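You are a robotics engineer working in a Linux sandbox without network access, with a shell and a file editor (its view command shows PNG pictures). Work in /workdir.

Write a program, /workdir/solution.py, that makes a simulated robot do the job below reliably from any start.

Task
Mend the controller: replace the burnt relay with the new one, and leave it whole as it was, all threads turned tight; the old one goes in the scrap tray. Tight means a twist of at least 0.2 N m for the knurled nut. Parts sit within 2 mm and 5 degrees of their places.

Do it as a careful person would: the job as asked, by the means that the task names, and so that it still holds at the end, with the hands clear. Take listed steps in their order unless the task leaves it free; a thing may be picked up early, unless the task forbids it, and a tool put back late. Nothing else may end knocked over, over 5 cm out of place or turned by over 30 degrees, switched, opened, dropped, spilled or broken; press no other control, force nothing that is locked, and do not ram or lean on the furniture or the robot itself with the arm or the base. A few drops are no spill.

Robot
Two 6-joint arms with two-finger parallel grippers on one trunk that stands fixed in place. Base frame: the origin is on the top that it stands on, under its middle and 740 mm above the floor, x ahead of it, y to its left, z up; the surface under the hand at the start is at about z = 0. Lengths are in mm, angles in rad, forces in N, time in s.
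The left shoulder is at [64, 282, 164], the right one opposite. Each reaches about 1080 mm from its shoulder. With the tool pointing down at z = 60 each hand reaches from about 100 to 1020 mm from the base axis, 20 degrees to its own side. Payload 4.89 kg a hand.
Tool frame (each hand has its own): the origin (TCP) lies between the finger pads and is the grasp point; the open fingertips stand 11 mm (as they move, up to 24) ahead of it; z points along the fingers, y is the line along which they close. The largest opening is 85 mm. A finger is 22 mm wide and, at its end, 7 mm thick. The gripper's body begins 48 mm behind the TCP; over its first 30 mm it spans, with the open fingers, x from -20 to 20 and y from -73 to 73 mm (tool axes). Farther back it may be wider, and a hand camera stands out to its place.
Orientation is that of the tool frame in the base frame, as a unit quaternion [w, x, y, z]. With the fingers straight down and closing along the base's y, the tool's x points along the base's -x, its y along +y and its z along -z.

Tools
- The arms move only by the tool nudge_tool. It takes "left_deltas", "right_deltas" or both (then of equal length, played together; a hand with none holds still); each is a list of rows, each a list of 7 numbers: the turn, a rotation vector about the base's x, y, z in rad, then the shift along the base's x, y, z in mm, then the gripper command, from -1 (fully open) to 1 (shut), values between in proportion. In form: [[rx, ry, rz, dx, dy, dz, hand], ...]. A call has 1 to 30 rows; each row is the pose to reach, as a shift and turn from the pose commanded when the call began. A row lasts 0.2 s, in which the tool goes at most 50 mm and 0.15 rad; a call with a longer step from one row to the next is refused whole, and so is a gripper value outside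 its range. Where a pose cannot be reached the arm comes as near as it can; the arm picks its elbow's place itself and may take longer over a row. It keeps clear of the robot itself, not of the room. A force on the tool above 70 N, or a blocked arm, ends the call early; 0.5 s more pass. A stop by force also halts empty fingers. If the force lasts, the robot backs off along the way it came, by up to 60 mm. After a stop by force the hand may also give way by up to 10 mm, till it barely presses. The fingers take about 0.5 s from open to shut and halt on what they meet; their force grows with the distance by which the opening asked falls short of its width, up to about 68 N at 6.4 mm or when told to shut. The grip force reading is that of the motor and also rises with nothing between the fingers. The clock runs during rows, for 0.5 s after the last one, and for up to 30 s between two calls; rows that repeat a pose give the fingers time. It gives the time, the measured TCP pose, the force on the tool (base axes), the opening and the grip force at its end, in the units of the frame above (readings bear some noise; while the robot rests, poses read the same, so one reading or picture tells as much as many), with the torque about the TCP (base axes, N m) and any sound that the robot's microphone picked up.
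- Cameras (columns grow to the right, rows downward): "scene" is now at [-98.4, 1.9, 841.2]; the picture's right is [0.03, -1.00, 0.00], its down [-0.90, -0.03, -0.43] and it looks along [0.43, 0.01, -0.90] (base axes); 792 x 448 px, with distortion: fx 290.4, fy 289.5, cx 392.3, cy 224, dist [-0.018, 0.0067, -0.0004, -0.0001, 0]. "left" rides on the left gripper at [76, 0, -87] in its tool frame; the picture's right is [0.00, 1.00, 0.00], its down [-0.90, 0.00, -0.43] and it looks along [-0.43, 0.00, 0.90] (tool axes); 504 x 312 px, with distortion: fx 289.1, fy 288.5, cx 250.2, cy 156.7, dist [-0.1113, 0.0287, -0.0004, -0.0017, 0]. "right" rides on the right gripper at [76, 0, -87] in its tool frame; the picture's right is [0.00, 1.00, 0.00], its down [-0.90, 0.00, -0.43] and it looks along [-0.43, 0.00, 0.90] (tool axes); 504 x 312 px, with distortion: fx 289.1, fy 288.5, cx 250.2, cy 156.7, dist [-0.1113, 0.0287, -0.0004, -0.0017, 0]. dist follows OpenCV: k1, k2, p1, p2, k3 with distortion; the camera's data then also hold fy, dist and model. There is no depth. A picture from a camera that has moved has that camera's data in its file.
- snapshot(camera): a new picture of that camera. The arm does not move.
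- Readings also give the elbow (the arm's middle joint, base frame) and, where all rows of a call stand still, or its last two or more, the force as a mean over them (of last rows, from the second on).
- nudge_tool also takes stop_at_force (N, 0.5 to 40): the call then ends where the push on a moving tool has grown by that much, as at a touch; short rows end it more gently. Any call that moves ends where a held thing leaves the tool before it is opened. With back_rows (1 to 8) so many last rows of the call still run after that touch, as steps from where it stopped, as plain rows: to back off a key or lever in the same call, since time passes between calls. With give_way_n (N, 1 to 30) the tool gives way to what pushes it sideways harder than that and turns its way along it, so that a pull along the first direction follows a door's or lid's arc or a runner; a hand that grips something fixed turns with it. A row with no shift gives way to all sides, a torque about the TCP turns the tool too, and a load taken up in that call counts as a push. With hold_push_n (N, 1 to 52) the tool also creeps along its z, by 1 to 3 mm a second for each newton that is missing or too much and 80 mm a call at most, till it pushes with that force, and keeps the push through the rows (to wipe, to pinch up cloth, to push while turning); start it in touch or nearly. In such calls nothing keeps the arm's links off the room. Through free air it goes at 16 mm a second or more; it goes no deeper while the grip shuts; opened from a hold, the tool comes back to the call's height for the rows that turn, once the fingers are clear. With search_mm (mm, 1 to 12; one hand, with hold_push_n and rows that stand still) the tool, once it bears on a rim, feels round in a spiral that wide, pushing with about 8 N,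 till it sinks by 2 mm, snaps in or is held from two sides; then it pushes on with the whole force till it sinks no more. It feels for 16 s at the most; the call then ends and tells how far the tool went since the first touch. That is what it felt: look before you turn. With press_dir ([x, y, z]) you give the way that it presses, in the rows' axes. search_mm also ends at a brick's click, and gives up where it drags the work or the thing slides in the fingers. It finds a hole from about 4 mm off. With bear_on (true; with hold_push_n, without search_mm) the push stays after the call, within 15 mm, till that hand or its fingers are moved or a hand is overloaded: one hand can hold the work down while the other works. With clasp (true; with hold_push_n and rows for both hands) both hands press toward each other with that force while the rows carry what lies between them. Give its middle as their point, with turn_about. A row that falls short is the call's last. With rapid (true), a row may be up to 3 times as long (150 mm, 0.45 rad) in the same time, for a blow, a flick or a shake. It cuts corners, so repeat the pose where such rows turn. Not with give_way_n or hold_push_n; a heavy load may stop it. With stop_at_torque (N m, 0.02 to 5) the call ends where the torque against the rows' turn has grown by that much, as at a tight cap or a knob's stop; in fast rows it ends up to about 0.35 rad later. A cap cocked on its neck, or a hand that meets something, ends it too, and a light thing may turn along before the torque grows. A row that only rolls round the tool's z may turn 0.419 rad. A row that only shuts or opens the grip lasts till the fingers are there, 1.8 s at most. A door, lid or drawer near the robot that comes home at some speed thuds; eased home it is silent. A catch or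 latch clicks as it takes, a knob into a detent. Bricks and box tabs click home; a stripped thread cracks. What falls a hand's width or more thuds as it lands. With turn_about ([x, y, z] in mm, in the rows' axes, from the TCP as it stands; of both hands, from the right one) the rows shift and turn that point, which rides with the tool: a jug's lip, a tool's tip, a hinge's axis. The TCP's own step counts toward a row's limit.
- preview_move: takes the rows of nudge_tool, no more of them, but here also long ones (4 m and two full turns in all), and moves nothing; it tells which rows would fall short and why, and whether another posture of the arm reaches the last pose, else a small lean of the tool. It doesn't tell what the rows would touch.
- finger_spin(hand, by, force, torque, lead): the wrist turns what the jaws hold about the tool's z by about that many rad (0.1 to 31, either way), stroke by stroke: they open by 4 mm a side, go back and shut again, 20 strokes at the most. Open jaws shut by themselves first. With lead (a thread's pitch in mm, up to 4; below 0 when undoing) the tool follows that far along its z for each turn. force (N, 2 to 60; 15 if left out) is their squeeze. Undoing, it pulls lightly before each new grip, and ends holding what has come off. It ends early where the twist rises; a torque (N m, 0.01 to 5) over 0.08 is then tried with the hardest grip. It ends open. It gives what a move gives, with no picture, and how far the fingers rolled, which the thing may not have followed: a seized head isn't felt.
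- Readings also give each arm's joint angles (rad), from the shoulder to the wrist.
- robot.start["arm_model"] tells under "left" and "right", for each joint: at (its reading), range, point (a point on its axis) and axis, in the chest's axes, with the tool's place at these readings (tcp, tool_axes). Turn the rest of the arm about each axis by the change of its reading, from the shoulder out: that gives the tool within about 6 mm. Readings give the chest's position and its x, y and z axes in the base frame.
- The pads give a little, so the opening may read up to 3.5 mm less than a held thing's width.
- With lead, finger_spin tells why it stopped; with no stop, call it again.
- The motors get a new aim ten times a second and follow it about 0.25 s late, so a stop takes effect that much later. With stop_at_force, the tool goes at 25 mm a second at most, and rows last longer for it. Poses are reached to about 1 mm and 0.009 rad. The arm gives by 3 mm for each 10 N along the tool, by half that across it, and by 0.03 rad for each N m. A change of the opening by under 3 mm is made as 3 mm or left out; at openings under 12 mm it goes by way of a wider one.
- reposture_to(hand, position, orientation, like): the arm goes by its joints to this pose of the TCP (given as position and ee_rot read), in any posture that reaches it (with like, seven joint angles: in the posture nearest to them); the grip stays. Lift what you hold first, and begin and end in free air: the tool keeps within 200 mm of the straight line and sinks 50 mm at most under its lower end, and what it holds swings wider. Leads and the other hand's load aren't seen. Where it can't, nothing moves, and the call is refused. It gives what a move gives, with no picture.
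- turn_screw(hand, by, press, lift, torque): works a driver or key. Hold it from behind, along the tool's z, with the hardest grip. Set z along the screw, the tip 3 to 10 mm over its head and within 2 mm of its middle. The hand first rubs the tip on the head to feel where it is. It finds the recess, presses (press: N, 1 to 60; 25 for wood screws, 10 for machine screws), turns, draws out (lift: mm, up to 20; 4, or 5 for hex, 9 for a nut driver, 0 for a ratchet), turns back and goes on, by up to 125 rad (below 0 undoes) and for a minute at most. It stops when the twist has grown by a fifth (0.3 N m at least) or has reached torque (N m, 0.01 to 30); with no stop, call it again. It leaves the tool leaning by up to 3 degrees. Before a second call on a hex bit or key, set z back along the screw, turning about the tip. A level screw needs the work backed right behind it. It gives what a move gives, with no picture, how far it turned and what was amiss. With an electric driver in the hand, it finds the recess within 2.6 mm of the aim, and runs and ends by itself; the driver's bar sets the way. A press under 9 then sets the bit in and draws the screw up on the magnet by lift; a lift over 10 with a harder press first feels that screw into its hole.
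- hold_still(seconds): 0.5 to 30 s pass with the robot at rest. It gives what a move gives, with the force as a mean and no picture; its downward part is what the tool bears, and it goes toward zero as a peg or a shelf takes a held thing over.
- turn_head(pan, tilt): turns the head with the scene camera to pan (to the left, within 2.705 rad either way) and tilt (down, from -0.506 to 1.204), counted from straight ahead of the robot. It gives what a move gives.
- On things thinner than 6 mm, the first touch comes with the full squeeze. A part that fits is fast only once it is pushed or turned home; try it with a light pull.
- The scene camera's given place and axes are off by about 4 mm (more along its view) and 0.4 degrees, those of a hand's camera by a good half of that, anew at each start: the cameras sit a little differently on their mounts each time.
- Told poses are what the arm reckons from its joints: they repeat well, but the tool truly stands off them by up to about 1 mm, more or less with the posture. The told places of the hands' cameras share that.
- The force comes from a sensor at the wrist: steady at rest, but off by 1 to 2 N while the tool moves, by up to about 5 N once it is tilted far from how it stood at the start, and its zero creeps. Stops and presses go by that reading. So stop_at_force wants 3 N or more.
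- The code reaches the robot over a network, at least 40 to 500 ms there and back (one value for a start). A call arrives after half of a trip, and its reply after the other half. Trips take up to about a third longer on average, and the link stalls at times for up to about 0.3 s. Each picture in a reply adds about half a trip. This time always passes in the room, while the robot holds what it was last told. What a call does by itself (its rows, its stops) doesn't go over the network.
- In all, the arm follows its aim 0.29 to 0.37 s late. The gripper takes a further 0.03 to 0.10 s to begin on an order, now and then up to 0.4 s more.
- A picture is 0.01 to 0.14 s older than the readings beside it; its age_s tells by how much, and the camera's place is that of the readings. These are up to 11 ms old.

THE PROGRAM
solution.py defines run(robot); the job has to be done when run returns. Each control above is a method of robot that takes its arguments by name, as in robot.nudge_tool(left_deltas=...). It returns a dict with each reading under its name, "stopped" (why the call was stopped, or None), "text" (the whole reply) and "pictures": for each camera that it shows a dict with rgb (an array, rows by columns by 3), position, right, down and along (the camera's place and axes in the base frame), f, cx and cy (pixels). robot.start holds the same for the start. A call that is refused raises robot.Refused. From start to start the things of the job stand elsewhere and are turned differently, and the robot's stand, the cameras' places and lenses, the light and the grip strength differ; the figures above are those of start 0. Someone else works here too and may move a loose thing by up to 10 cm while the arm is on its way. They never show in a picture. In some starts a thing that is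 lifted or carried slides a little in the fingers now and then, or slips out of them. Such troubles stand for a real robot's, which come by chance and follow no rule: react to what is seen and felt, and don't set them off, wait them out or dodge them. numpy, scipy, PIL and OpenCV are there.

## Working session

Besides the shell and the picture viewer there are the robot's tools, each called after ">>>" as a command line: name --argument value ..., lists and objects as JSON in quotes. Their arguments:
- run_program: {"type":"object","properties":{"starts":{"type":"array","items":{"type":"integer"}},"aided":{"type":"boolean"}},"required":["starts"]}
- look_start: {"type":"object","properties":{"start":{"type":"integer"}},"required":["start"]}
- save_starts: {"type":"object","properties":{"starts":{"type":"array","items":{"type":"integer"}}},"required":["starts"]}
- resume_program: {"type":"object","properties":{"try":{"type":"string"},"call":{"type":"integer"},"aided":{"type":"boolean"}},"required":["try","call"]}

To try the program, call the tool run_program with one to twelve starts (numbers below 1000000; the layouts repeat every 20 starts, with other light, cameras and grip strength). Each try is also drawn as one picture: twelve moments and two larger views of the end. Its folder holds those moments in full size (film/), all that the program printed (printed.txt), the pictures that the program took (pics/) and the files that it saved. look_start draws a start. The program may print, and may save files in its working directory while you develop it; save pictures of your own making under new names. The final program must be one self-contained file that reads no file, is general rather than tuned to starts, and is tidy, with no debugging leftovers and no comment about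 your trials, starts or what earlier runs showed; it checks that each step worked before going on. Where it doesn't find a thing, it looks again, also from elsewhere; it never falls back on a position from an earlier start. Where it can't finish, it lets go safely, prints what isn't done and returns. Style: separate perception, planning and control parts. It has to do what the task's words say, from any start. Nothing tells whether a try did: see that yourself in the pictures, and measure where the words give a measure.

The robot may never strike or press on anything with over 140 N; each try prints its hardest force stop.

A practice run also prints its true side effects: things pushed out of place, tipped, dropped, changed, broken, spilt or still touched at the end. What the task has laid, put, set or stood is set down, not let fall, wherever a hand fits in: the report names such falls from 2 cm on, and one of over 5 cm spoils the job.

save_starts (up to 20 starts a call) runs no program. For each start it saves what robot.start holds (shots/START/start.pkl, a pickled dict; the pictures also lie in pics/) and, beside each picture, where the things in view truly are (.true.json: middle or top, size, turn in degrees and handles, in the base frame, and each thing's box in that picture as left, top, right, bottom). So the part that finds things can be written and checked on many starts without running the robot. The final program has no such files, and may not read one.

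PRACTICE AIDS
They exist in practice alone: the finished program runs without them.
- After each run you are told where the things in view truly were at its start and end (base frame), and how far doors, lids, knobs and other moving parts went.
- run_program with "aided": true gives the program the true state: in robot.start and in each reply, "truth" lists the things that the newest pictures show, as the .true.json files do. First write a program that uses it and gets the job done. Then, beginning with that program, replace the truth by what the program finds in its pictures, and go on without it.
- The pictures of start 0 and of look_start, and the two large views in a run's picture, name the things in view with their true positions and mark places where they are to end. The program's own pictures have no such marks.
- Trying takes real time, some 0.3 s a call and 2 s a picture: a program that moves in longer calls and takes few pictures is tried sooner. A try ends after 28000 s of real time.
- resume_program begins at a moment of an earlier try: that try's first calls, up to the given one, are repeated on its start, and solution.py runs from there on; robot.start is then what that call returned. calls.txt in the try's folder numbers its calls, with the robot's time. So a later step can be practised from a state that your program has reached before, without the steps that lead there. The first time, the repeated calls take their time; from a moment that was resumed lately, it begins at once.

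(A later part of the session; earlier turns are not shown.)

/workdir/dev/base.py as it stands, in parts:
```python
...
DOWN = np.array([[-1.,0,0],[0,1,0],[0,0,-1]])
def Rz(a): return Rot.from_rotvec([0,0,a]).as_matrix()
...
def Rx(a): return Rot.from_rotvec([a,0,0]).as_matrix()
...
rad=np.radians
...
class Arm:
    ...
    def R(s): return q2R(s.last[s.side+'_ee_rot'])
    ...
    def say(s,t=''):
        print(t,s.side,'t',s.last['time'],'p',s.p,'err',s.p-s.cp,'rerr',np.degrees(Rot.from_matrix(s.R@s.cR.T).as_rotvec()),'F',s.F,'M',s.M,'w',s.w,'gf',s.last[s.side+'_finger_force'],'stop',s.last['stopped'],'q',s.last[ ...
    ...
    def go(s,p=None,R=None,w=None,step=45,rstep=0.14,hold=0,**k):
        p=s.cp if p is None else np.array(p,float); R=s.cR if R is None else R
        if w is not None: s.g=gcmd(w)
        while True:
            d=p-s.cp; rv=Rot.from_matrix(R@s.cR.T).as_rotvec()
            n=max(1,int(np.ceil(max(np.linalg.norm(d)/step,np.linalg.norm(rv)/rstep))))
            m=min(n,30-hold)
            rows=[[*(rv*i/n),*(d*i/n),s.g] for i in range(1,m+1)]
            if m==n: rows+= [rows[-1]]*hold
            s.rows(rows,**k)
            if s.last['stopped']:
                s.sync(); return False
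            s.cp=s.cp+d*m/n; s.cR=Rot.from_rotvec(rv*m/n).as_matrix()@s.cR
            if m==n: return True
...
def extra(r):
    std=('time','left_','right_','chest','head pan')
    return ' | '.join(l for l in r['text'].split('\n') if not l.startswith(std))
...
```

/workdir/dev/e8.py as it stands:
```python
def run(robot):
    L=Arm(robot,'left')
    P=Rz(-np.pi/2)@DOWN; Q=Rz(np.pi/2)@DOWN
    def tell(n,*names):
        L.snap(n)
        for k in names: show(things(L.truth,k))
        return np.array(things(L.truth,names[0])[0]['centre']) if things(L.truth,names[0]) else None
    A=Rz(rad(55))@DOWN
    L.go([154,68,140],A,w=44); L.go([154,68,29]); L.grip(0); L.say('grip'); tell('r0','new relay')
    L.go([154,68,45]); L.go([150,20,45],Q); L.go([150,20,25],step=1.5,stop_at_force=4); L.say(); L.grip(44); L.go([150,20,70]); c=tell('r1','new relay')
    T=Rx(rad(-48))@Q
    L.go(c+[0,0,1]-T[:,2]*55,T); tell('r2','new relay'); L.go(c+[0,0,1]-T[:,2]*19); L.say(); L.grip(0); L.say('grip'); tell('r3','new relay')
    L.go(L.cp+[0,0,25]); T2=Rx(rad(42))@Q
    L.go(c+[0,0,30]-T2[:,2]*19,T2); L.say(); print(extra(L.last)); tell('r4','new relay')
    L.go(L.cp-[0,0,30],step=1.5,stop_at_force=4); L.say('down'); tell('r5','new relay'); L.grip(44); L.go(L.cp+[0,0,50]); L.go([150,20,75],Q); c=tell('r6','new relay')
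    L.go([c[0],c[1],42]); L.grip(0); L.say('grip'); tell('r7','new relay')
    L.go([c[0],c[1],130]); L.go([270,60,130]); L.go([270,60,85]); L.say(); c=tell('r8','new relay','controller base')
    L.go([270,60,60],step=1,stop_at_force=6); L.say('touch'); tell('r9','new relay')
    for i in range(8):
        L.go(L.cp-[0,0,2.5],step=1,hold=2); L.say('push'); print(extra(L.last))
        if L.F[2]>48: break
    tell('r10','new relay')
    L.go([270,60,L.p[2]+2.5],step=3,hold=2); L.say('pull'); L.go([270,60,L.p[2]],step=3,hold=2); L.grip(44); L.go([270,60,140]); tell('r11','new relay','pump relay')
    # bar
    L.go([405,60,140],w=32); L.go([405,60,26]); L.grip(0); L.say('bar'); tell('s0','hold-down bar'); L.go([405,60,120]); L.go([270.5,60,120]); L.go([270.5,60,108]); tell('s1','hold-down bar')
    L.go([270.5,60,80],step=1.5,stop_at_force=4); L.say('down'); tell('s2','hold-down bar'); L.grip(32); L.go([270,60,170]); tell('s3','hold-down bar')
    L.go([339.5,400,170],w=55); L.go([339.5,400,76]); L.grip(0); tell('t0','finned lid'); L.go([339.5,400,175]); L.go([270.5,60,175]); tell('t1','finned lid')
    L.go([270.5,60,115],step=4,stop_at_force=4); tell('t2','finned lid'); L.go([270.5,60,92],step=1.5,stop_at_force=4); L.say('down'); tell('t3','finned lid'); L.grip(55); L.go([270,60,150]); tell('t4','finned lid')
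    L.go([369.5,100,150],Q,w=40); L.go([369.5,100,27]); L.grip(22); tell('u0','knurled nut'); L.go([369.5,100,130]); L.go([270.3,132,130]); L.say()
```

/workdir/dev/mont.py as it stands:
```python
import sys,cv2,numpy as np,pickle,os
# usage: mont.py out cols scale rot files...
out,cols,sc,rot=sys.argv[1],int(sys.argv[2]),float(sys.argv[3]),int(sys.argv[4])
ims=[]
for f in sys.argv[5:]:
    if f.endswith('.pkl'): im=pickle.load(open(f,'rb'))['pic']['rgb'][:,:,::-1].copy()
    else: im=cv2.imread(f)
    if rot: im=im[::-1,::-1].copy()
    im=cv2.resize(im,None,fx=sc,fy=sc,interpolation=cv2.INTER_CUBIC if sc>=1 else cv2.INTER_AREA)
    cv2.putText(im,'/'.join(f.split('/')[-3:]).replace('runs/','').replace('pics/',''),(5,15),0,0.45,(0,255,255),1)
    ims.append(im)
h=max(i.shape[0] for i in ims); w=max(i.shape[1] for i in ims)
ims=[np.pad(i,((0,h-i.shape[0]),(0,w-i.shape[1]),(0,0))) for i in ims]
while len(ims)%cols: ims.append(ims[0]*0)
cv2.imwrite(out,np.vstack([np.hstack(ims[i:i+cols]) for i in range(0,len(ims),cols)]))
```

>>> resume_program --try "010_start0" --call 171 --aided true

```text
start 0: the program ran to its end; ended at 586 s after 80 calls; force stops 0; side effects: none; picture: runs/011_start0/film.png
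truly, at the start (base frame, mm): finned lid middle [270.0, 60.0, 56.0], turned -90.0 degrees; new relay middle [154.0, 68.0, 14.0], turned -125.0 degrees; knurled nut middle [270.0, 132.0, 78.0], turned -90.0 degrees; knurled nut middle [270.0, -12.0, 78.0], turned -90.0 degrees; scrap tray top [254.0, -179.0, 4.0], turned -62.0 degrees; parts bin middle [590.0, -305.0, 35.0], turned -91.0 degrees; heat sink middle [560.0, -306.0, 14.0], turned -91.0 degrees; heat sink middle [619.0, -305.0, 14.0], turned -92.0 degrees; leaflet middle [525.0, 173.0, 133.0], turned -89.0 degrees; capacitor middle [545.0, -428.0, 23.0], turned -88.0 degrees; capacitor middle [588.0, -428.0, 23.0], turned -87.0 degrees; parts bin middle [590.0, -450.0, 35.0], turned -88.0 degrees; capacitor middle [547.0, -474.0, 23.0], turned -90.0 degrees; scrap tray middle [254.0, -179.0, 11.0], turned -62.0 degrees; capacitor middle [590.0, -473.0, 23.0], turned -88.0 degrees; controller base middle [270.0, 60.0, 44.0], turned -90.0 degrees
truly, at the end (base frame, mm): hold-down bar middle [405.0, 60.0, 5.0], turned -90.0 degrees; finned lid middle [339.0, 400.0, 34.0], turned -90.0 degrees; timer relay middle [270.0, 104.0, 41.0], turned -90.0 degrees; new relay middle [145.0, -32.0, 14.0], turned -81.0 degrees; pump relay middle [270.0, 17.0, 42.0], turned -90.0 degrees; knurled nut middle [369.0, 100.0, 7.0], turned -84.0 degrees; knurled nut middle [369.0, 20.0, 7.0], turned -54.0 degrees; burnt relay middle [253.0, -179.0, 21.0], turned -90.0 degrees; scrap tray top [254.0, -179.0, 4.0], turned -62.0 degrees; controller base middle [270.0, 60.0, 44.0], turned -90.0 degrees; leaflet middle [525.0, 173.0, 133.0], turned -89.0 degrees; scrap tray middle [254.0, -179.0, 11.0], turned -62.0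 degrees; capacitor middle [545.0, -428.0, 23.0], turned -88.0 degrees; heat sink middle [560.0, -306.0, 14.0], turned -91.0 degrees; capacitor middle [547.0, -474.0, 23.0], turned -90.0 degrees; parts bin middle [590.0, -305.0, 35.0], turned -91.0 degrees
1 stop None q [0.789, 0.098, 0.0, 2.203, 2.211, 1.658, 2.363] {}
left joints allow a turn about the tool's z of: [5.411, -0.698]
push left t 531.9 p [270.2  48.2  73.6] err [  0.2 -11.8  33.6] rerr [7.21 0.08 0.  ] F [-0.8 -0.5  1.3] M [ 0.03 -0.11  0.  ] w 0.0 gf 52.8 stop None q [0.789, 0.105, 0.0, 2.206, 2.222, 1.658, 2.363] {}
left joints allow a turn about the tool's z of: [5.411, -0.698]
     new relay [145.0, -32.0, 14.0] [28.0, 28.0, 34.0] -81.0 90 [0.0, 28.0]
pull left t 536.0 p [270.4  48.9 109.7] err [  0.4 -11.1  33.6] rerr [7.21 0.08 0.  ] F [-1.3 -0.8 -0.2] M [ 0.11 -0.18 -0.04] w 0.0 gf 52.2 stop None q [0.787, 0.037, 0.0, 2.161, 2.108, 1.658, 2.361] {}
     new relay [145.0, -32.0, 14.0] [28.0, 28.0, 34.0] -81.0 90 [0.0, 28.0]
     pump relay [270.0, 17.0, 42.0] [28.0, 28.0, 34.0] -90.0 3 [24.0, 59.0]
bar left t 546.1 p [405.3  48.5  59.8] err [  0.3 -11.5  33.8] rerr [ 7.13 -0.    0.  ] F [-0.5 -0.4  0.9] M [ 0.03 -0.08  0.01] w 0.0 gf 49.5 stop None q [0.606, 0.293, 0.0, 2.016, 2.238, 1.674, 2.178] {}
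     hold-down bar [405.0, 60.0, 5.0] [160.0, 18.0, 10.0] -90.0 0 [0.0, 10.0]
     hold-down bar [405.0, 60.0, 5.0] [160.0, 18.0, 10.0] -90.0 0 [0.0, 10.0]
down left t 555.1 p [270.9  48.1 114.1] err [  0.4 -11.9  34.1] rerr [ 7.13 -0.    0.  ] F [-0.6 -0.1  0.5] M [ 0.   -0.08  0.01] w 0.0 gf 48.9 stop None q [0.787, 0.031, 0.0, 2.152, 2.094, 1.658, 2.361] {}
     hold-down bar [405.0, 60.0, 5.0] [160.0, 18.0, 10.0] -90.0 0 [0.0, 10.0]
     hold-down bar [405.0, 60.0, 5.0] [160.0, 18.0, 10.0] -90.0 0 [0.0, 10.0]
     finned lid [339.0, 400.0, 34.0] [176.0, 92.0, 67.0] -90.0 0 [0.0, 67.0]
     finned lid [339.0, 400.0, 34.0] [176.0, 92.0, 67.0] -90.0 0 [0.0, 67.0]
     finned lid [339.0, 400.0, 34.0] [176.0, 92.0, 67.0] -90.0 0 [0.0, 67.0]
down left t 575.8 p [271.   48.6 125.6] err [  0.5 -11.4  33.6] rerr [ 7.13 -0.    0.  ] F [-0.9 -0.1  0.2] M [ 0.01 -0.12  0.  ] w 0.0 gf 49.5 stop None q [0.787, 0.012, 0.0, 2.136, 2.059, 1.658, 2.361] {}
     finned lid [339.0, 400.0, 34.0] [176.0, 92.0, 67.0] -90.0 0 [0.0, 67.0]
     finned lid [339.0, 400.0, 34.0] [176.0, 92.0, 67.0] -90.0 0 [0.0, 67.0]
     knurled nut [369.0, 100.0, 7.0] [26.0, 26.0, 14.0] -84.0 0 [0.0, 14.0]
     knurled nut [369.0, 20.0, 7.0] [26.0, 26.0, 14.0] -54.0 0 [0.0, 14.0]
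 left t 586.0 p [270.2 121.2 163.7] err [ -0.1 -10.8  33.7] rerr [ 7.05 -0.08  0.  ] F [-0.7  0.1  0.3] M [-0.01 -0.11  0.  ] w 22.0 gf 0.1 stop None q [0.653, -0.206, 0.0, 2.222, 1.943, 1.67, 2.225] {}
```

```bash
cd /workdir; cat > dev/pr.sh <<'EOF'
sed -e 's/ q \[.*//' -e "s/.*joints allow a turn about the tool's z of: \[[^]]*\]//" -e 's/(left hand): the force on the tool changed.*/FORCE/' -e 's/ rerr \[[^]]*\]//' "$1/printed.txt" | grep -v '^$' | cut -c1-${2:-170}
EOF
bash dev/pr.sh runs/011_start0; python3 dev/mont.py tmp/a.png 4 0.95 1 runs/011_start0/r[02345789].pkl runs/011_start0/r11.pkl runs/011_start0/s[123].pkl runs/011_start0/t[1234].pkl; tail -1 runs/011_start0/calls.txt
```

```text
grip left t 479.1 p [154.   68.2  29.5] err [0.  0.2 0.5] F [-0.5 -0.1  1.4] M [ 0.01 -0.04  0.01] w 28.1 gf 67.8 stop None
     new relay [153.0, 68.0, 14.0] [28.0, 28.0, 34.0] -35.0 90 [0.0, 28.0]
 left t 485.7 p [149.9  19.4  29.6] err [0. 0. 0.] F [-0.8  0.1  0.8] M [-0.05 -0.16  0.  ] w 28.1 gf 67.7 stop stopped in row 14 FORCE
     new relay [150.0, 20.0, 14.0] [28.0, 28.0, 34.0] -90.0 90 [0.0, 28.0]
     new relay [150.0, 20.0, 14.0] [28.0, 28.0, 34.0] -90.0 90 [0.0, 28.0]
 left t 491.2 p [150.7  19.6  33.7] err [  0.7  -14.52   5.99] F [-0.3 -0.7  0.1] M [ 0.09 -0.08  0.04] w 44.4 gf 0.0 stop None
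grip left t 493.3 p [150.5  19.9  33.8] err [  0.5  -14.22   6.09] F [ 0.1 -0.6 -0.1] M [ 0.07 -0.01  0.  ] w 28.1 gf 67.4 stop None
     new relay [150.0, 20.0, 14.0] [28.0, 28.0, 34.0] -173.0 90 [0.0, 28.0]
 left t 497.8 p [150.1  -4.1  63.9] err [  0.1  -11.39   5.78] F [-1.9 -1.3  1.3] M [-0.1  -0.13 -0.2 ] w 28.1 gf 67.4 stop None
     new relay [150.0, 15.0, 61.0] [28.0, 28.0, 34.0] -90.0 10 [41.0, 80.0]
down left t 499.6 p [150.1  -4.3  61.6] err [  0.1  -11.59  33.48] F [-1.6 -1.1  0. ] M [ 0.03 -0.1  -0.14] w 28.1 gf 67.3 stop None
     new relay [150.0, 15.0, 58.0] [28.0, 28.0, 34.0] -90.0 10 [39.0, 78.0]
     new relay [145.0, -32.0, 14.0] [28.0, 28.0, 34.0] -81.0 90 [0.0, 28.0]
grip left t 507.0 p [145.2 -43.2  75.7] err [  0.2 -11.2  33.7] F [-0.3 -0.3 -0.1] M [ 0.04 -0.03  0.  ] w 0.0 gf 52.4 stop None
     new relay [145.0, -32.0, 14.0] [28.0, 28.0, 34.0] -81.0 90 [0.0, 28.0]
 left t 511.2 p [269.8  49.1 118.8] err [ -0.2 -10.9  33.8] F [-0.7 -0.5  1.2] M [ 0.04 -0.11  0.  ] w 0.0 gf 52.2 stop None
     new relay [145.0, -32.0, 14.0] [28.0, 28.0, 34.0] -81.0 90 [0.0, 28.0]
     controller base [270.0, 60.0, 44.0] [176.0, 92.0, 68.0] -90.0 0 [10.0, 78.0]
touch left t 517.2 p [270.1  48.7  93.3] err [  0.1 -11.3  33.3] F [-1.1 -0.4  0.6] M [ 0.05 -0.16 -0.01] w 0.0 gf 52.7 stop None
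     new relay [145.0, -32.0, 14.0] [28.0, 28.0, 34.0] -81.0 90 [0.0, 28.0]
push left t 519.3 p [270.1  48.6  91.2] err [  0.1 -11.4  33.7] F [-0.3 -0.4  0.5] M [ 0.02 -0.06  0.01] w 0.0 gf 52.5 stop None
push left t 521.1 p [269.9  48.5  89.1] err [ -0.1 -11.5  34.1] F [ 0.1 -0.6 -0.2] M [0.07 0.   0.02] w 0.0 gf 52.6 stop None
push left t 522.9 p [270.1  48.6  85.9] err [  0.1 -11.4  33.4] F [-1.2 -0.6  0.6] M [ 0.06 -0.19  0.  ] w 0.0 gf 52.7 stop None
push left t 524.7 p [270.1  48.5  83.8] err [  0.1 -11.5  33.8] F [-0.3 -0.4  0.6] M [ 0.03 -0.03  0.  ] w 0.0 gf 52.4 stop None
push left t 526.5 p [270.1  48.2  81.6] err [  0.1 -11.8  34.1] F [-0.5 -1.   0.5] M [ 0.12 -0.08  0.01] w 0.0 gf 52.3 stop None
push left t 528.3 p [270.   48.3  78.7] err [  0.  -11.7  33.7] F [-0.4 -1.3  0.5] M [ 0.19 -0.05  0.01] w 0.0 gf 52.6 stop None
push left t 530.1 p [270.2  48.3  76.5] err [  0.2 -11.7  34. ] F [-0.7 -0.6  0.5] M [ 0.07 -0.1   0.01] w 0.0 gf 52.1 stop None
push left t 531.9 p [270.2  48.2  73.6] err [  0.2 -11.8  33.6] F [-0.8 -0.5  1.3] M [ 0.03 -0.11  0.  ] w 0.0 gf 52.8 stop None
     new relay [145.0, -32.0, 14.0] [28.0, 28.0, 34.0] -81.0 90 [0.0, 28.0]
pull left t 536.0 p [270.4  48.9 109.7] err [  0.4 -11.1  33.6] F [-1.3 -0.8 -0.2] M [ 0.11 -0.18 -0.04] w 0.0 gf 52.2 stop None
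     new relay [145.0, -32.0, 14.0] [28.0, 28.0, 34.0] -81.0 90 [0.0, 28.0]
     pump relay [270.0, 17.0, 42.0] [28.0, 28.0, 34.0] -90.0 3 [24.0, 59.0]
bar left t 546.1 p [405.3  48.5  59.8] err [  0.3 -11.5  33.8] F [-0.5 -0.4  0.9] M [ 0.03 -0.08  0.01] w 0.0 gf 49.5 stop None
     hold-down bar [405.0, 60.0, 5.0] [160.0, 18.0, 10.0] -90.0 0 [0.0, 10.0]
     hold-down bar [405.0, 60.0, 5.0] [160.0, 18.0, 10.0] -90.0 0 [0.0, 10.0]
down left t 555.1 p [270.9  48.1 114.1] err [  0.4 -11.9  34.1] F [-0.6 -0.1  0.5] M [ 0.   -0.08  0.01] w 0.0 gf 48.9 stop None
     hold-down bar [405.0, 60.0, 5.0] [160.0, 18.0, 10.0] -90.0 0 [0.0, 10.0]
     hold-down bar [405.0, 60.0, 5.0] [160.0, 18.0, 10.0] -90.0 0 [0.0, 10.0]
     finned lid [339.0, 400.0, 34.0] [176.0, 92.0, 67.0] -90.0 0 [0.0, 67.0]
     finned lid [339.0, 400.0, 34.0] [176.0, 92.0, 67.0] -90.0 0 [0.0, 67.0]
     finned lid [339.0, 400.0, 34.0] [176.0, 92.0, 67.0] -90.0 0 [0.0, 67.0]
down left t 575.8 p [271.   48.6 125.6] err [  0.5 -11.4  33.6] F [-0.9 -0.1  0.2] M [ 0.01 -0.12  0.  ] w 0.0 gf 49.5 stop None
     finned lid [339.0, 400.0, 34.0] [176.0, 92.0, 67.0] -90.0 0 [0.0, 67.0]
     finned lid [339.0, 400.0, 34.0] [176.0, 92.0, 67.0] -90.0 0 [0.0, 67.0]
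     knurled nut [369.0, 100.0, 7.0] [26.0, 26.0, 14.0] -84.0 0 [0.0, 14.0]
     knurled nut [369.0, 20.0, 7.0] [26.0, 26.0, 14.0] -54.0 0 [0.0, 14.0]
 left t 586.0 p [270.2 121.2 163.7] err [ -0.1 -10.8  33.7] F [-0.7  0.1  0.3] M [-0.01 -0.11  0.  ] w 22.0 gf 0.1 stop None
251 586.0 s nudge_tool
```

View /workdir/tmp/a.png

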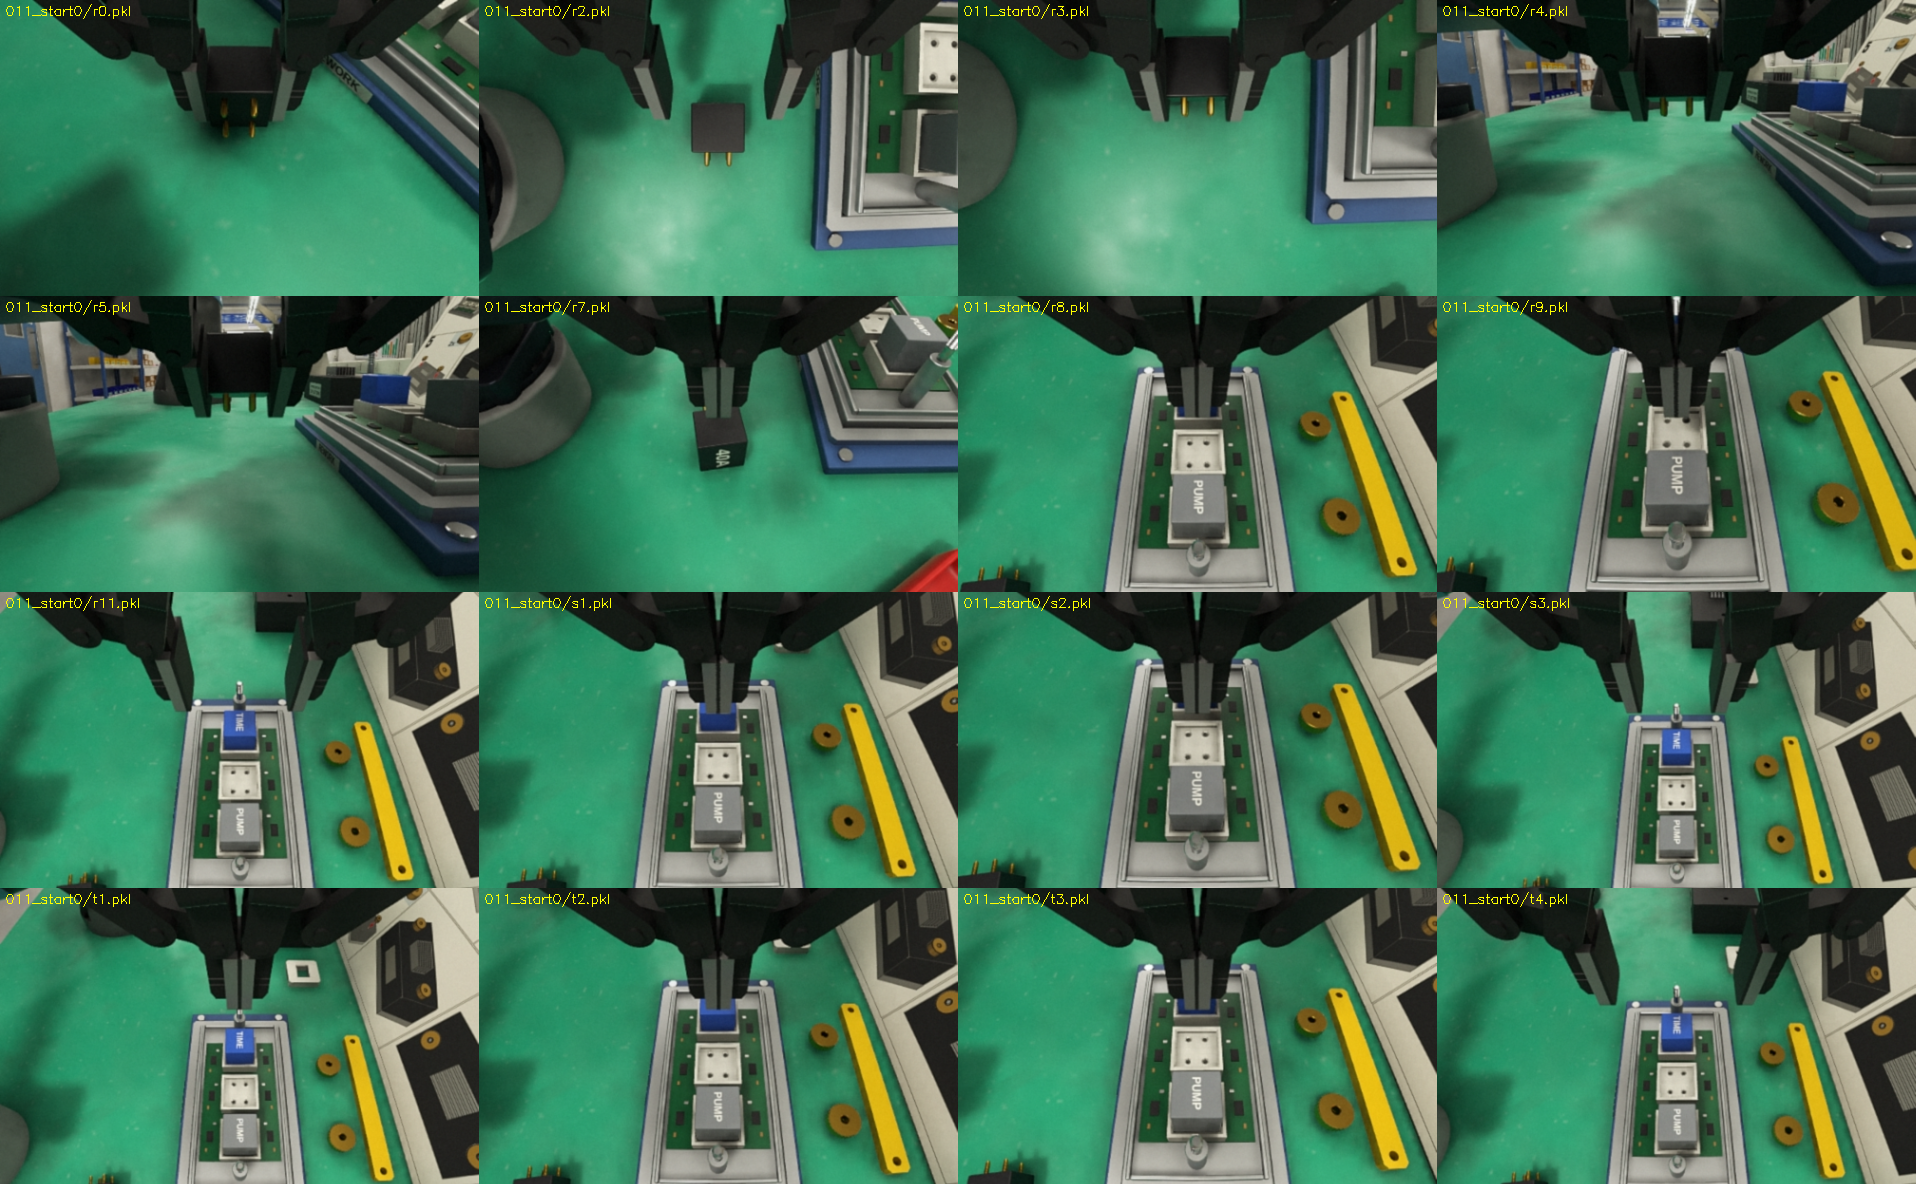

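```bash
cd /workdir && cat > dev/e9.py <<'EOF'
def run(robot):
    L=Arm(robot,'left'); Rr=Arm(robot,'right')
    Rr.go([520,-450,320]); L.go([300,200,310]); L.go([300,150,200],DOWN); L.say(); Rr.say()
    out=[]
    for x in (120,180,240,300,380,460):
        for y in (-200,-100,0,100,200,300,400,500):
            for a in [None]+list(range(0,360,45)):
                if a is None: R=DOWN; p=np.array([x,y,26.])
                else:
                    u=np.array([np.cos(rad(a)),np.sin(rad(a)),0]); R=Rot.from_rotvec(np.cross([0,0,1],u)*rad(45)).as_matrix()@DOWN; p=np.array([x,y,15.])-19*R[:,2]
                rv=Rot.from_matrix(R@L.cR.T).as_rotvec(); d=p-L.cp
                r=robot.preview_move(left_deltas=[[*map(float,rv),float(d[0]),float(d[1]),float(d[2]+60),-1],[*map(float,rv),*map(float,d),-1]])
                out.append((x,y,a,p,R,{k:v for k,v in r.items() if k not in('pictures','truth')}))
    pickle.dump(out,open('prev.pkl','wb'))
    for o in out[:12]: print(o[:3],o[5])
EOF
cat dev/base.py dev/e9.py > solution.py
```

```text
(no output)
```

>>> run_program --starts '[1]' --aided true

```text
start 1: the program ran to its end; ended at 132 s after 435 calls; force stops 0; side effects: none; picture: runs/012_start1/film.png
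truly, at the start (base frame, mm): finned lid middle [270.0, 60.0, 56.0], turned -90.0 degrees; new relay middle [393.0, -4.0, 14.0], turned 10.0 degrees; knurled nut middle [270.0, 132.0, 78.0], turned -90.0 degrees; knurled nut middle [270.0, -12.0, 78.0], turned -90.0 degrees; scrap tray top [298.0, -183.0, 4.0], turned -66.0 degrees; leaflet middle [547.0, 73.0, 133.0], turned -88.0 degrees; heat sink middle [560.0, -306.0, 14.0], turned -91.0 degrees; parts bin middle [590.0, -305.0, 35.0], turned -91.0 degrees; heat sink middle [619.0, -305.0, 14.0], turned -92.0 degrees; capacitor middle [545.0, -428.0, 23.0], turned -88.0 degrees; capacitor middle [588.0, -429.0, 23.0], turned -87.0 degrees; scrap tray middle [298.0, -183.0, 11.0], turned -66.0 degrees; parts bin middle [590.0, -450.0, 35.0], turned -88.0 degrees; capacitor middle [547.0, -474.0, 23.0], turned -90.0 degrees; capacitor middle [590.0, -474.0, 23.0], turned -88.0 degrees; controller base middle [270.0, 60.0, 44.0], turned -90.0 degrees
truly, at the end (base frame, mm): finned lid middle [270.0, 60.0, 56.0], turned -90.0 degrees; new relay middle [393.0, -4.0, 14.0], turned 10.0 degrees; knurled nut middle [270.0, 132.0, 78.0], turned -90.0 degrees; knurled nut middle [270.0, -12.0, 78.0], turned -90.0 degrees; scrap tray top [298.0, -183.0, 4.0], turned -66.0 degrees; controller base middle [270.0, 60.0, 44.0], turned -90.0 degrees; leaflet middle [547.0, 73.0, 133.0], turned -88.0 degrees; capacitor middle [545.0, -428.0, 23.0], turned -88.0 degrees; capacitor middle [547.0, -474.0, 23.0], turned -90.0 degrees; capacitor middle [588.0, -429.0, 23.0], turned -87.0 degrees; capacitor middle [590.0, -474.0, 23.0], turned -88.0 degrees; parts bin middle [590.0, -450.0, 35.0], turned -88.0 degrees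; heat sink middle [560.0, -306.0, 14.0], turned -91.0 degrees; parts bin middle [590.0, -305.0, 35.0], turned -91.0 degrees; heat sink middle [619.0, -305.0, 14.0], turned -92.0 degrees; scrap tray middle [298.0, -183.0, 11.0], turned -66.0 degrees
', 'left hand would fall short': 'row 1 (row 1: the arm would meet the other arm; short by 14.0 mm and 0.035 rad; another posture of the arm reaches the last pose)'}
(120, -200, 135) {'stopped': None, 'text': "left hand would fall short: row 1, 2 (row 1: the arm would meet the robot's body; short by 58.0 mm and 0.105 rad; no clear posture reaches the last pose from here; it does with the tool turned by [-0.262, 0.262, -0.367] rad about the base axes)", 'left hand would fall short': "row 1, 2 (row 1: the arm would meet the robot's body; short by 58.0 mm and 0.105 rad; no clear posture reaches the last pose from here; it does with the tool turned by [-0.262, 0.262, -0.367] rad about the base axes)"}
(120, -200, 180) {'stopped': None, 'text': "left hand would fall short: row 1, 2 (row 1: the arm would meet the robot's body; short by 117.0 mm and 0.227 rad; another posture of the arm reaches the last pose)", 'left hand would fall short': "row 1, 2 (row 1: the arm would meet the robot's body; short by 117.0 mm and 0.227 rad; another posture of the arm reaches the last pose)"}
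(120, -200, 225) {'stopped': None, 'text': 'left hand would fall short: row 1, 2 (row 1: the arm would meet the other arm; short by 133.0 mm and 0.244 rad; no clear posture reaches the last pose from here)', 'left hand would fall short': 'row 1, 2 (row 1: the arm would meet the other arm; short by 133.0 mm and 0.244 rad; no clear posture reaches the last pose from here)'}
(120, -200, 270) {'stopped': None, 'text': 'left hand would fall short: row 1, 2 (row 1: the arm would meet the other arm; short by 121.0 mm and 0.227 rad; no clear posture reaches the last pose from here)', 'left hand would fall short': 'row 1, 2 (row 1: the arm would meet the other arm; short by 121.0 mm and 0.227 rad; no clear posture reaches the last pose from here)'}
(120, -200, 315) {'stopped': None, 'text': 'left hand would fall short: row 1, 2 (row 1: the arm would meet the other arm; short by 82.0 mm and 0.157 rad; no clear posture reaches the last pose from here)', 'left hand would fall short': 'row 1, 2 (row 1: the arm would meet the other arm; short by 82.0 mm and 0.157 rad; no clear posture reaches the last pose from here)'}
(120, -100, None) {'stopped': None, 'text': 'every row is in reach', 'every row is in reach': ''}
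(120, -100, 0) {'stopped': None, 'text': 'every row is in reach', 'every row is in reach': ''}
(120, -100, 45) {'stopped': None, 'text': 'every row is in reach', 'every row is in reach': ''}
```

```bash
cd /workdir; python3 - <<'EOF'
import pickle,re
o=pickle.load(open('runs/012_start1/prev.pkl','rb'))
T={}
kinds={}
for x,y,a,p,R,r in o:
    t=r['text']
    c='.' if 'in reach' in t else 'B' if 'body' in t else 'O' if 'other arm' in t else 'X'
    if c=='X': kinds[re.sub(r'[\d.]+','',t)[:110]]=(x,y,a)
    T.setdefault((x,y),[]).append(c)
ys=(500,400,300,200,100,0,-100,-200)
print('    ',*[f'{y:10d}' for y in ys])
for x in (460,380,300,240,180,120):
    print(x,' ',*[T[x,y][0]+' '+''.join(T[x,y][1:]) for y in ys])
print(kinds)
EOF
```

```text
            500        400        300        200        100          0       -100       -200
460   . ....B... . ....B... . ...BB... . ........ . ........ . ........ . ........ . ......XX
380   . ...BBB.. . ...BBB.. . ...BB... . ...BB... . ........ . ........ . ........ . ....OO..
300   . ...BBBB. B ..BBBB.. . ..BBBB.. . ..BBB... . ..BB.... . ........ . .....O.. . ....OO..
240   B ..BBBBB. B ..BBBB.. B ..BBBB.. . ..BBB... . ..BB.... . ........ . ....BO.. . ....OOO.
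180   B .BBBBBBB B .BBBBBB. B .BBBBB.. . .BBBB... . ..BB.... . ..B.B.O. . ....BOO. O ...OBOOO
120   B BBBBBBBB B BBBBBBBB B BBBBBB.B B .BBBBB.. . ..BB.BB. . ..BBBBO. . ..BBBOO. O OOOBBOOO
{'left hand would fall short: row ,  (row : joint  at its end ( is at the shoulder); short by  mm and  rad; anot': (460, -200, 270), 'left hand would fall short: row ,  (row : joint  at its end ( is at the shoulder); short by  mm and  rad; no c': (460, -200, 315)}
```

```bash
cd /workdir && python3 - <<'EOF'
s=open('dev/base.py').read()
s=s.replace("            if s.last['stopped']:\n","            if 'out of reach' in s.last['text']: raise RuntimeError(extra(s.last))\n            if s.last['stopped']:\n")
open('dev/base.py','w').write(s)
s=open('dev/e8.py').read()
s=s.replace("[150,20,","[160,-70,").replace("rad(-48)","rad(-45)")
s=s.replace("T2=Rx(rad(42))@Q","T2=T@Rz(np.pi)")
s=s.replace("L.go(c+[0,0,30]-T2[:,2]*19,T2);","L.go(R=T@Rz(np.pi/2),rstep=.4); L.go(R=T2,rstep=.4);")
s=s.replace("L.go([160,-70,75],Q); c=tell('r6'","L.go([160,-70,75],P); L.go(R=DOWN,rstep=.4); L.go(R=Q,rstep=.4); c=tell('r6'")
open('dev/e8.py','w').write(s)
EOF
cat dev/base.py dev/e8.py > solution.py
```

```text
(no output)
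```

>>> resume_program --try "010_start0" --call 171 --aided true

```text
start 0: the program ran to its end; ended at 587 s after 83 calls; force stops 0; side effects: cu nut0 is still touched; picture: runs/013_start0/film.png
truly, at the start (base frame, mm): finned lid middle [270.0, 60.0, 56.0], turned -90.0 degrees; new relay middle [154.0, 68.0, 14.0], turned -125.0 degrees; knurled nut middle [270.0, 132.0, 78.0], turned -90.0 degrees; knurled nut middle [270.0, -12.0, 78.0], turned -90.0 degrees; scrap tray top [254.0, -179.0, 4.0], turned -62.0 degrees; parts bin middle [590.0, -305.0, 35.0], turned -91.0 degrees; heat sink middle [560.0, -306.0, 14.0], turned -91.0 degrees; heat sink middle [619.0, -305.0, 14.0], turned -92.0 degrees; leaflet middle [525.0, 173.0, 133.0], turned -89.0 degrees; capacitor middle [545.0, -428.0, 23.0], turned -88.0 degrees; capacitor middle [588.0, -428.0, 23.0], turned -87.0 degrees; parts bin middle [590.0, -450.0, 35.0], turned -88.0 degrees; capacitor middle [547.0, -474.0, 23.0], turned -90.0 degrees; scrap tray middle [254.0, -179.0, 11.0], turned -62.0 degrees; capacitor middle [590.0, -473.0, 23.0], turned -88.0 degrees; controller base middle [270.0, 60.0, 44.0], turned -90.0 degrees
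truly, at the end (base frame, mm): finned lid middle [269.0, 60.0, 56.0], turned -90.0 degrees; knurled nut middle [269.0, 132.0, 109.0], turned -79.0 degrees; knurled nut middle [369.0, 20.0, 7.0], turned -54.0 degrees; burnt relay middle [253.0, -179.0, 21.0], turned -90.0 degrees; scrap tray top [254.0, -179.0, 4.0], turned -62.0 degrees; controller base middle [270.0, 60.0, 44.0], turned -90.0 degrees; leaflet middle [525.0, 173.0, 133.0], turned -89.0 degrees; scrap tray middle [254.0, -179.0, 11.0], turned -62.0 degrees; capacitor middle [545.0, -428.0, 23.0], turned -88.0 degrees; heat sink middle [560.0, -306.0, 14.0], turned -91.0 degrees; capacitor middle [547.0, -474.0, 23.0], turned -90.0 degrees; parts bin middle [590.0, -305.0, 35.0], turned -91.0 degrees; capacitor middle [588.0, -428.0, 23.0], turned -87.0 degrees; parts bin middle [590.0, -450.0, 35.0], turned -88.0 degrees; heat sink middle [619.0, -305.0, 14.0], turned -92.0 degrees; capacitor middle [590.0, -473.0, 23.0], turned -88.0 degrees
 q [0.714, 0.049, 0.0, 2.321, 2.374, 1.569, 2.29] {}
left joints allow a turn about the tool's z of: [5.236, -0.698]
     new relay [270.0, 60.0, 41.0] [28.0, 28.0, 34.0] 90.0 0 [24.0, 58.0]
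pull left t 539.0 p [269.9  59.3  66.6] err [-0.1 -0.7 -2.2] rerr [ 0.   -0.32  0.  ] F [ 2.9 -1.2 -8. ] M [-0.03 -0.3  -0.02] w 28.1 gf 67.6 stop None q [0.717, 0.045, 0.0, 2.323, 2.377, 1.573, 2.292] {}
     new relay [270.0, 60.0, 41.0] [28.0, 28.0, 34.0] 90.0 0 [24.0, 58.0]
     pump relay [270.0, 17.0, 42.0] [28.0, 28.0, 34.0] -90.0 3 [24.0, 59.0]
bar left t 547.6 p [404.8  59.9  26.9] err [-0.2 -0.1  0.9] rerr [-0.    0.16 -0.  ] F [-0.6 -0.4  0.6] M [ 0.03 -0.11  0.02] w 18.0 gf 68.1 stop None q [0.532, 0.305, 0.0, 2.138, 2.445, 1.567, 2.107] {}
     hold-down bar [404.0, 60.0, 5.0] [160.0, 18.0, 10.0] -90.0 0 [0.0, 10.0]
     hold-down bar [269.0, 60.0, 87.0] [160.0, 18.0, 10.0] -90.0 0 [82.0, 92.0]
down left t 556.3 p [270.5  59.6  86. ] err [0. 0. 0.] rerr [0. 0. 0.] F [-0.5  0.   1.2] M [-0.12 -0.09  0.01] w 18.0 gf 67.7 stop stopped in row 18 (left hand): the force on the tool changed by as much as was asked; the commanded pose now lies on the row's line, as far along as the tool got q [0.712, 0.003, 0.0, 2.297, 2.304, 1.566, 2.286] {}
     hold-down bar [270.0, 60.0, 64.0] [160.0, 18.0, 10.0] -90.0 0 [59.0, 69.0]
     hold-down bar [269.0, 60.0, 64.0] [160.0, 18.0, 10.0] -90.0 0 [58.0, 70.0]
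     finned lid [338.0, 400.0, 34.0] [176.0, 92.0, 67.0] -90.0 0 [0.0, 67.0]
     finned lid [269.0, 61.0, 132.0] [176.0, 92.0, 67.0] -90.0 0 [99.0, 166.0]
     finned lid [269.0, 61.0, 72.0] [176.0, 92.0, 67.0] -90.0 0 [39.0, 106.0]
down left t 576.6 p [270.6  59.9  98.8] err [0. 0. 0.] rerr [0. 0. 0.] F [-0.2  0.3 -1.6] M [-0.05 -0.06  0.  ] w 36.0 gf 66.4 stop stopped in row 14 (left hand): the force on the tool changed by as much as was asked; the commanded pose now lies on the row's line, as far along as the tool got q [0.712, -0.023, 0.0, 2.279, 2.26, 1.566, 2.286] {}
     finned lid [270.0, 60.0, 56.0] [176.0, 92.0, 67.0] -90.0 0 [23.0, 90.0]
     finned lid [270.0, 60.0, 56.0] [176.0, 92.0, 67.0] -90.0 0 [22.0, 90.0]
     knurled nut [368.0, 100.0, 7.0] [26.0, 26.0, 14.0] -83.0 0 [0.0, 14.0]
     knurled nut [369.0, 20.0, 7.0] [26.0, 26.0, 14.0] -54.0 0 [0.0, 14.0]
 left t 586.7 p [269.6 132.2 129.3] err [-0.7  0.2 -0.7] rerr [0.08 0.08 0.4 ] F [-1.  -0.2 -0.3] M [ 0.03 -0.15  0.01] w 25.5 gf 25.1 stop None q [0.555, -0.248, 0.0, 2.367, 2.117, 1.571, 2.133] {}
```

```bash
cd /workdir; bash dev/pr.sh runs/013_start0 | sed -e 's/ \[[0-9]*.0, [0-9]*.0, \(34\|10\|67\|14\).0\] \(-\?[0-9.]* [0-9]* \[\)/ \2/'; python3 dev/mont.py tmp/a.png 4 0.95 1 runs/013_start0/r[345689].pkl runs/013_start0/r11.pkl runs/013_start0/s[13].pkl runs/013_start0/t[124].pkl; tail -1 runs/013_start0/calls.txt
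```

```text
grip left t 479.1 p [154.   68.2  29.5] err [0.  0.2 0.5] F [-0.5 -0.1  1.4] M [ 0.01 -0.04  0.01] w 28.1 gf 67.8 stop None
     new relay [153.0, 68.0, 14.0] -35.0 90 [0.0, 28.0]
 left t 485.6 p [160.1 -70.5  29.6] err [0. 0. 0.] F [-0.3  0.3  0.8] M [-0.06 -0.04  0.  ] w 28.1 gf 67.7 stop stopped in row 14 FORCE
     new relay [160.0, -70.0, 14.0] -90.0 90 [0.0, 28.0]
     new relay [160.0, -70.0, 14.0] -90.0 90 [0.0, 28.0]
 left t 491.8 p [159.8 -56.1  28.4] err [-0.2   0.46 -0.04] F [0.5 0.1 1.1] M [ 0.11  0.03 -0.04] w 44.4 gf 0.0 stop None
grip left t 493.6 p [159.8 -56.6  27.8] err [-0.2  -0.04 -0.64] F [ 0.7 -0.2  0.8] M [ 0.08  0.03 -0.06] w 28.1 gf 67.3 stop None
     new relay [159.0, -70.0, 14.0] -1.0 90 [0.0, 28.0]
 left t 498.2 p [159.9 -56.8  52.7] err [-0.1  -0.24 -0.74] F [1.2 0.2 0.4] M [ 0.07  0.09 -0.11] w 28.1 gf 67.2 stop None
     new relay [159.0, -73.0, 36.0] 90.0 1 [19.0, 53.0]
down left t 502.3 p [160.2 -56.2  34.2] err [0. 0. 0.] F [ 1.9 -0.2  0.4] M [-0.01  0.13 -0.14] w 28.1 gf 67.7 stop stopped in row 16 FORCE
     new relay [160.0, -72.0, 17.0] 90.0 1 [0.0, 35.0]
     new relay [160.0, -72.0, 17.0] 90.0 0 [0.0, 34.0]
grip left t 513.3 p [160.  -72.6  42.4] err [ 0.  -0.6  0.4] F [-1.1  0.   2.9] M [ 0.11 -0.09  0.02] w 28.1 gf 67.8 stop None
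     new relay [159.0, -72.0, 17.0] 90.0 0 [0.0, 34.0]
 left t 517.6 p [269.9  59.9  85.3] err [-0.1 -0.1  0.3] F [ 0.  -0.4 -0.5] M [ 0.04 -0.01  0.01] w 28.1 gf 67.2 stop None
     new relay [269.0, 60.0, 60.0] 90.0 0 [43.0, 77.0]
     controller base [270.0, 60.0, 44.0] [176.0, 92.0, 68.0] -90.0 0 [10.0, 78.0]
touch left t 521.6 p [270.3  60.   73. ] err [0. 0. 0.] F [ 0.2 -0.3  0. ] M [ 0.03 -0.07  0.  ] w 28.1 gf 67.5 stop stopped in row 15 FORCE
     new relay [270.0, 60.0, 48.0] 90.0 0 [31.0, 65.0]
push left t 523.7 p [270.3  60.   73. ] err [0.  0.  2.5] F [-1.8  0.8  6. ] M [ 0.08 -0.07  0.  ] w 28.1 gf 67.5 stop None
push left t 525.5 p [270.3  59.9  72.5] err [ 0.  -0.1  4.5] F [-2.5  1.6 10.9] M [ 0.15 -0.07  0.  ] w 28.1 gf 67.8 stop None
push left t 527.3 p [270.5  59.8  72.1] err [ 0.2 -0.2  6.6] F [-3.5  2.4 16.8] M [0.23 0.06 0.  ] w 28.1 gf 67.6 stop None
push left t 529.1 p [270.3  59.6  71.2] err [ 0.  -0.4  8.2] F [-3.3  3.3 20.4] M [0.22 0.2  0.  ] w 28.1 gf 67.9 stop None
push left t 530.9 p [270.7  59.6  70.6] err [ 0.4 -0.4 10.1] F [-5.1  4.5 27. ] M [0.27 0.16 0.  ] w 28.1 gf 67.9 stop None
push left t 532.7 p [270.4  59.5  70. ] err [ 0.1 -0.5 12. ] F [-3.4  5.5 32.1] M [ 0.3   0.07 -0.01] w 28.1 gf 68.0 stop None
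push left t 534.5 p [270.4  59.3  66.3] err [ 0.1 -0.7 10.8] F [-3.5  6.  29.1] M [ 0.18 -0.02 -0.01] w 28.1 gf 67.5 stop None
 | heard: snap
push left t 536.4 p [270.5  59.3  66.3] err [ 0.2 -0.7 13.3] F [-4.5  7.4 36. ] M [0.16 0.07 0.  ] w 28.1 gf 67.3 stop None
     new relay [270.0, 60.0, 41.0] 90.0 0 [24.0, 58.0]
pull left t 539.0 p [269.9  59.3  66.6] err [-0.1 -0.7 -2.2] F [ 2.9 -1.2 -8. ] M [-0.03 -0.3  -0.02] w 28.1 gf 67.6 stop None
     new relay [270.0, 60.0, 41.0] 90.0 0 [24.0, 58.0]
     pump relay [270.0, 17.0, 42.0] -90.0 3 [24.0, 59.0]
bar left t 547.6 p [404.8  59.9  26.9] err [-0.2 -0.1  0.9] F [-0.6 -0.4  0.6] M [ 0.03 -0.11  0.02] w 18.0 gf 68.1 stop None
     hold-down bar [404.0, 60.0, 5.0] -90.0 0 [0.0, 10.0]
     hold-down bar [269.0, 60.0, 87.0] -90.0 0 [82.0, 92.0]
down left t 556.3 p [270.5  59.6  86. ] err [0. 0. 0.] F [-0.5  0.   1.2] M [-0.12 -0.09  0.01] w 18.0 gf 67.7 stop stopped in row 18 FORCE
     hold-down bar [270.0, 60.0, 64.0] -90.0 0 [59.0, 69.0]
     hold-down bar [269.0, 60.0, 64.0] -90.0 0 [58.0, 70.0]
     finned lid [338.0, 400.0, 34.0] -90.0 0 [0.0, 67.0]
     finned lid [269.0, 61.0, 132.0] -90.0 0 [99.0, 166.0]
     finned lid [269.0, 61.0, 72.0] -90.0 0 [39.0, 106.0]
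down left t 576.6 p [270.6  59.9  98.8] err [0. 0. 0.] F [-0.2  0.3 -1.6] M [-0.05 -0.06  0.  ] w 36.0 gf 66.4 stop stopped in row 14 FORCE
     finned lid [270.0, 60.0, 56.0] -90.0 0 [23.0, 90.0]
     finned lid [270.0, 60.0, 56.0] -90.0 0 [22.0, 90.0]
     knurled nut [368.0, 100.0, 7.0] -83.0 0 [0.0, 14.0]
     knurled nut [369.0, 20.0, 7.0] -54.0 0 [0.0, 14.0]
 left t 586.7 p [269.6 132.2 129.3] err [-0.7  0.2 -0.7] F [-1.  -0.2 -0.3] M [ 0.03 -0.15  0.01] w 25.5 gf 25.1 stop None
254 586.7 s nudge_tool
```

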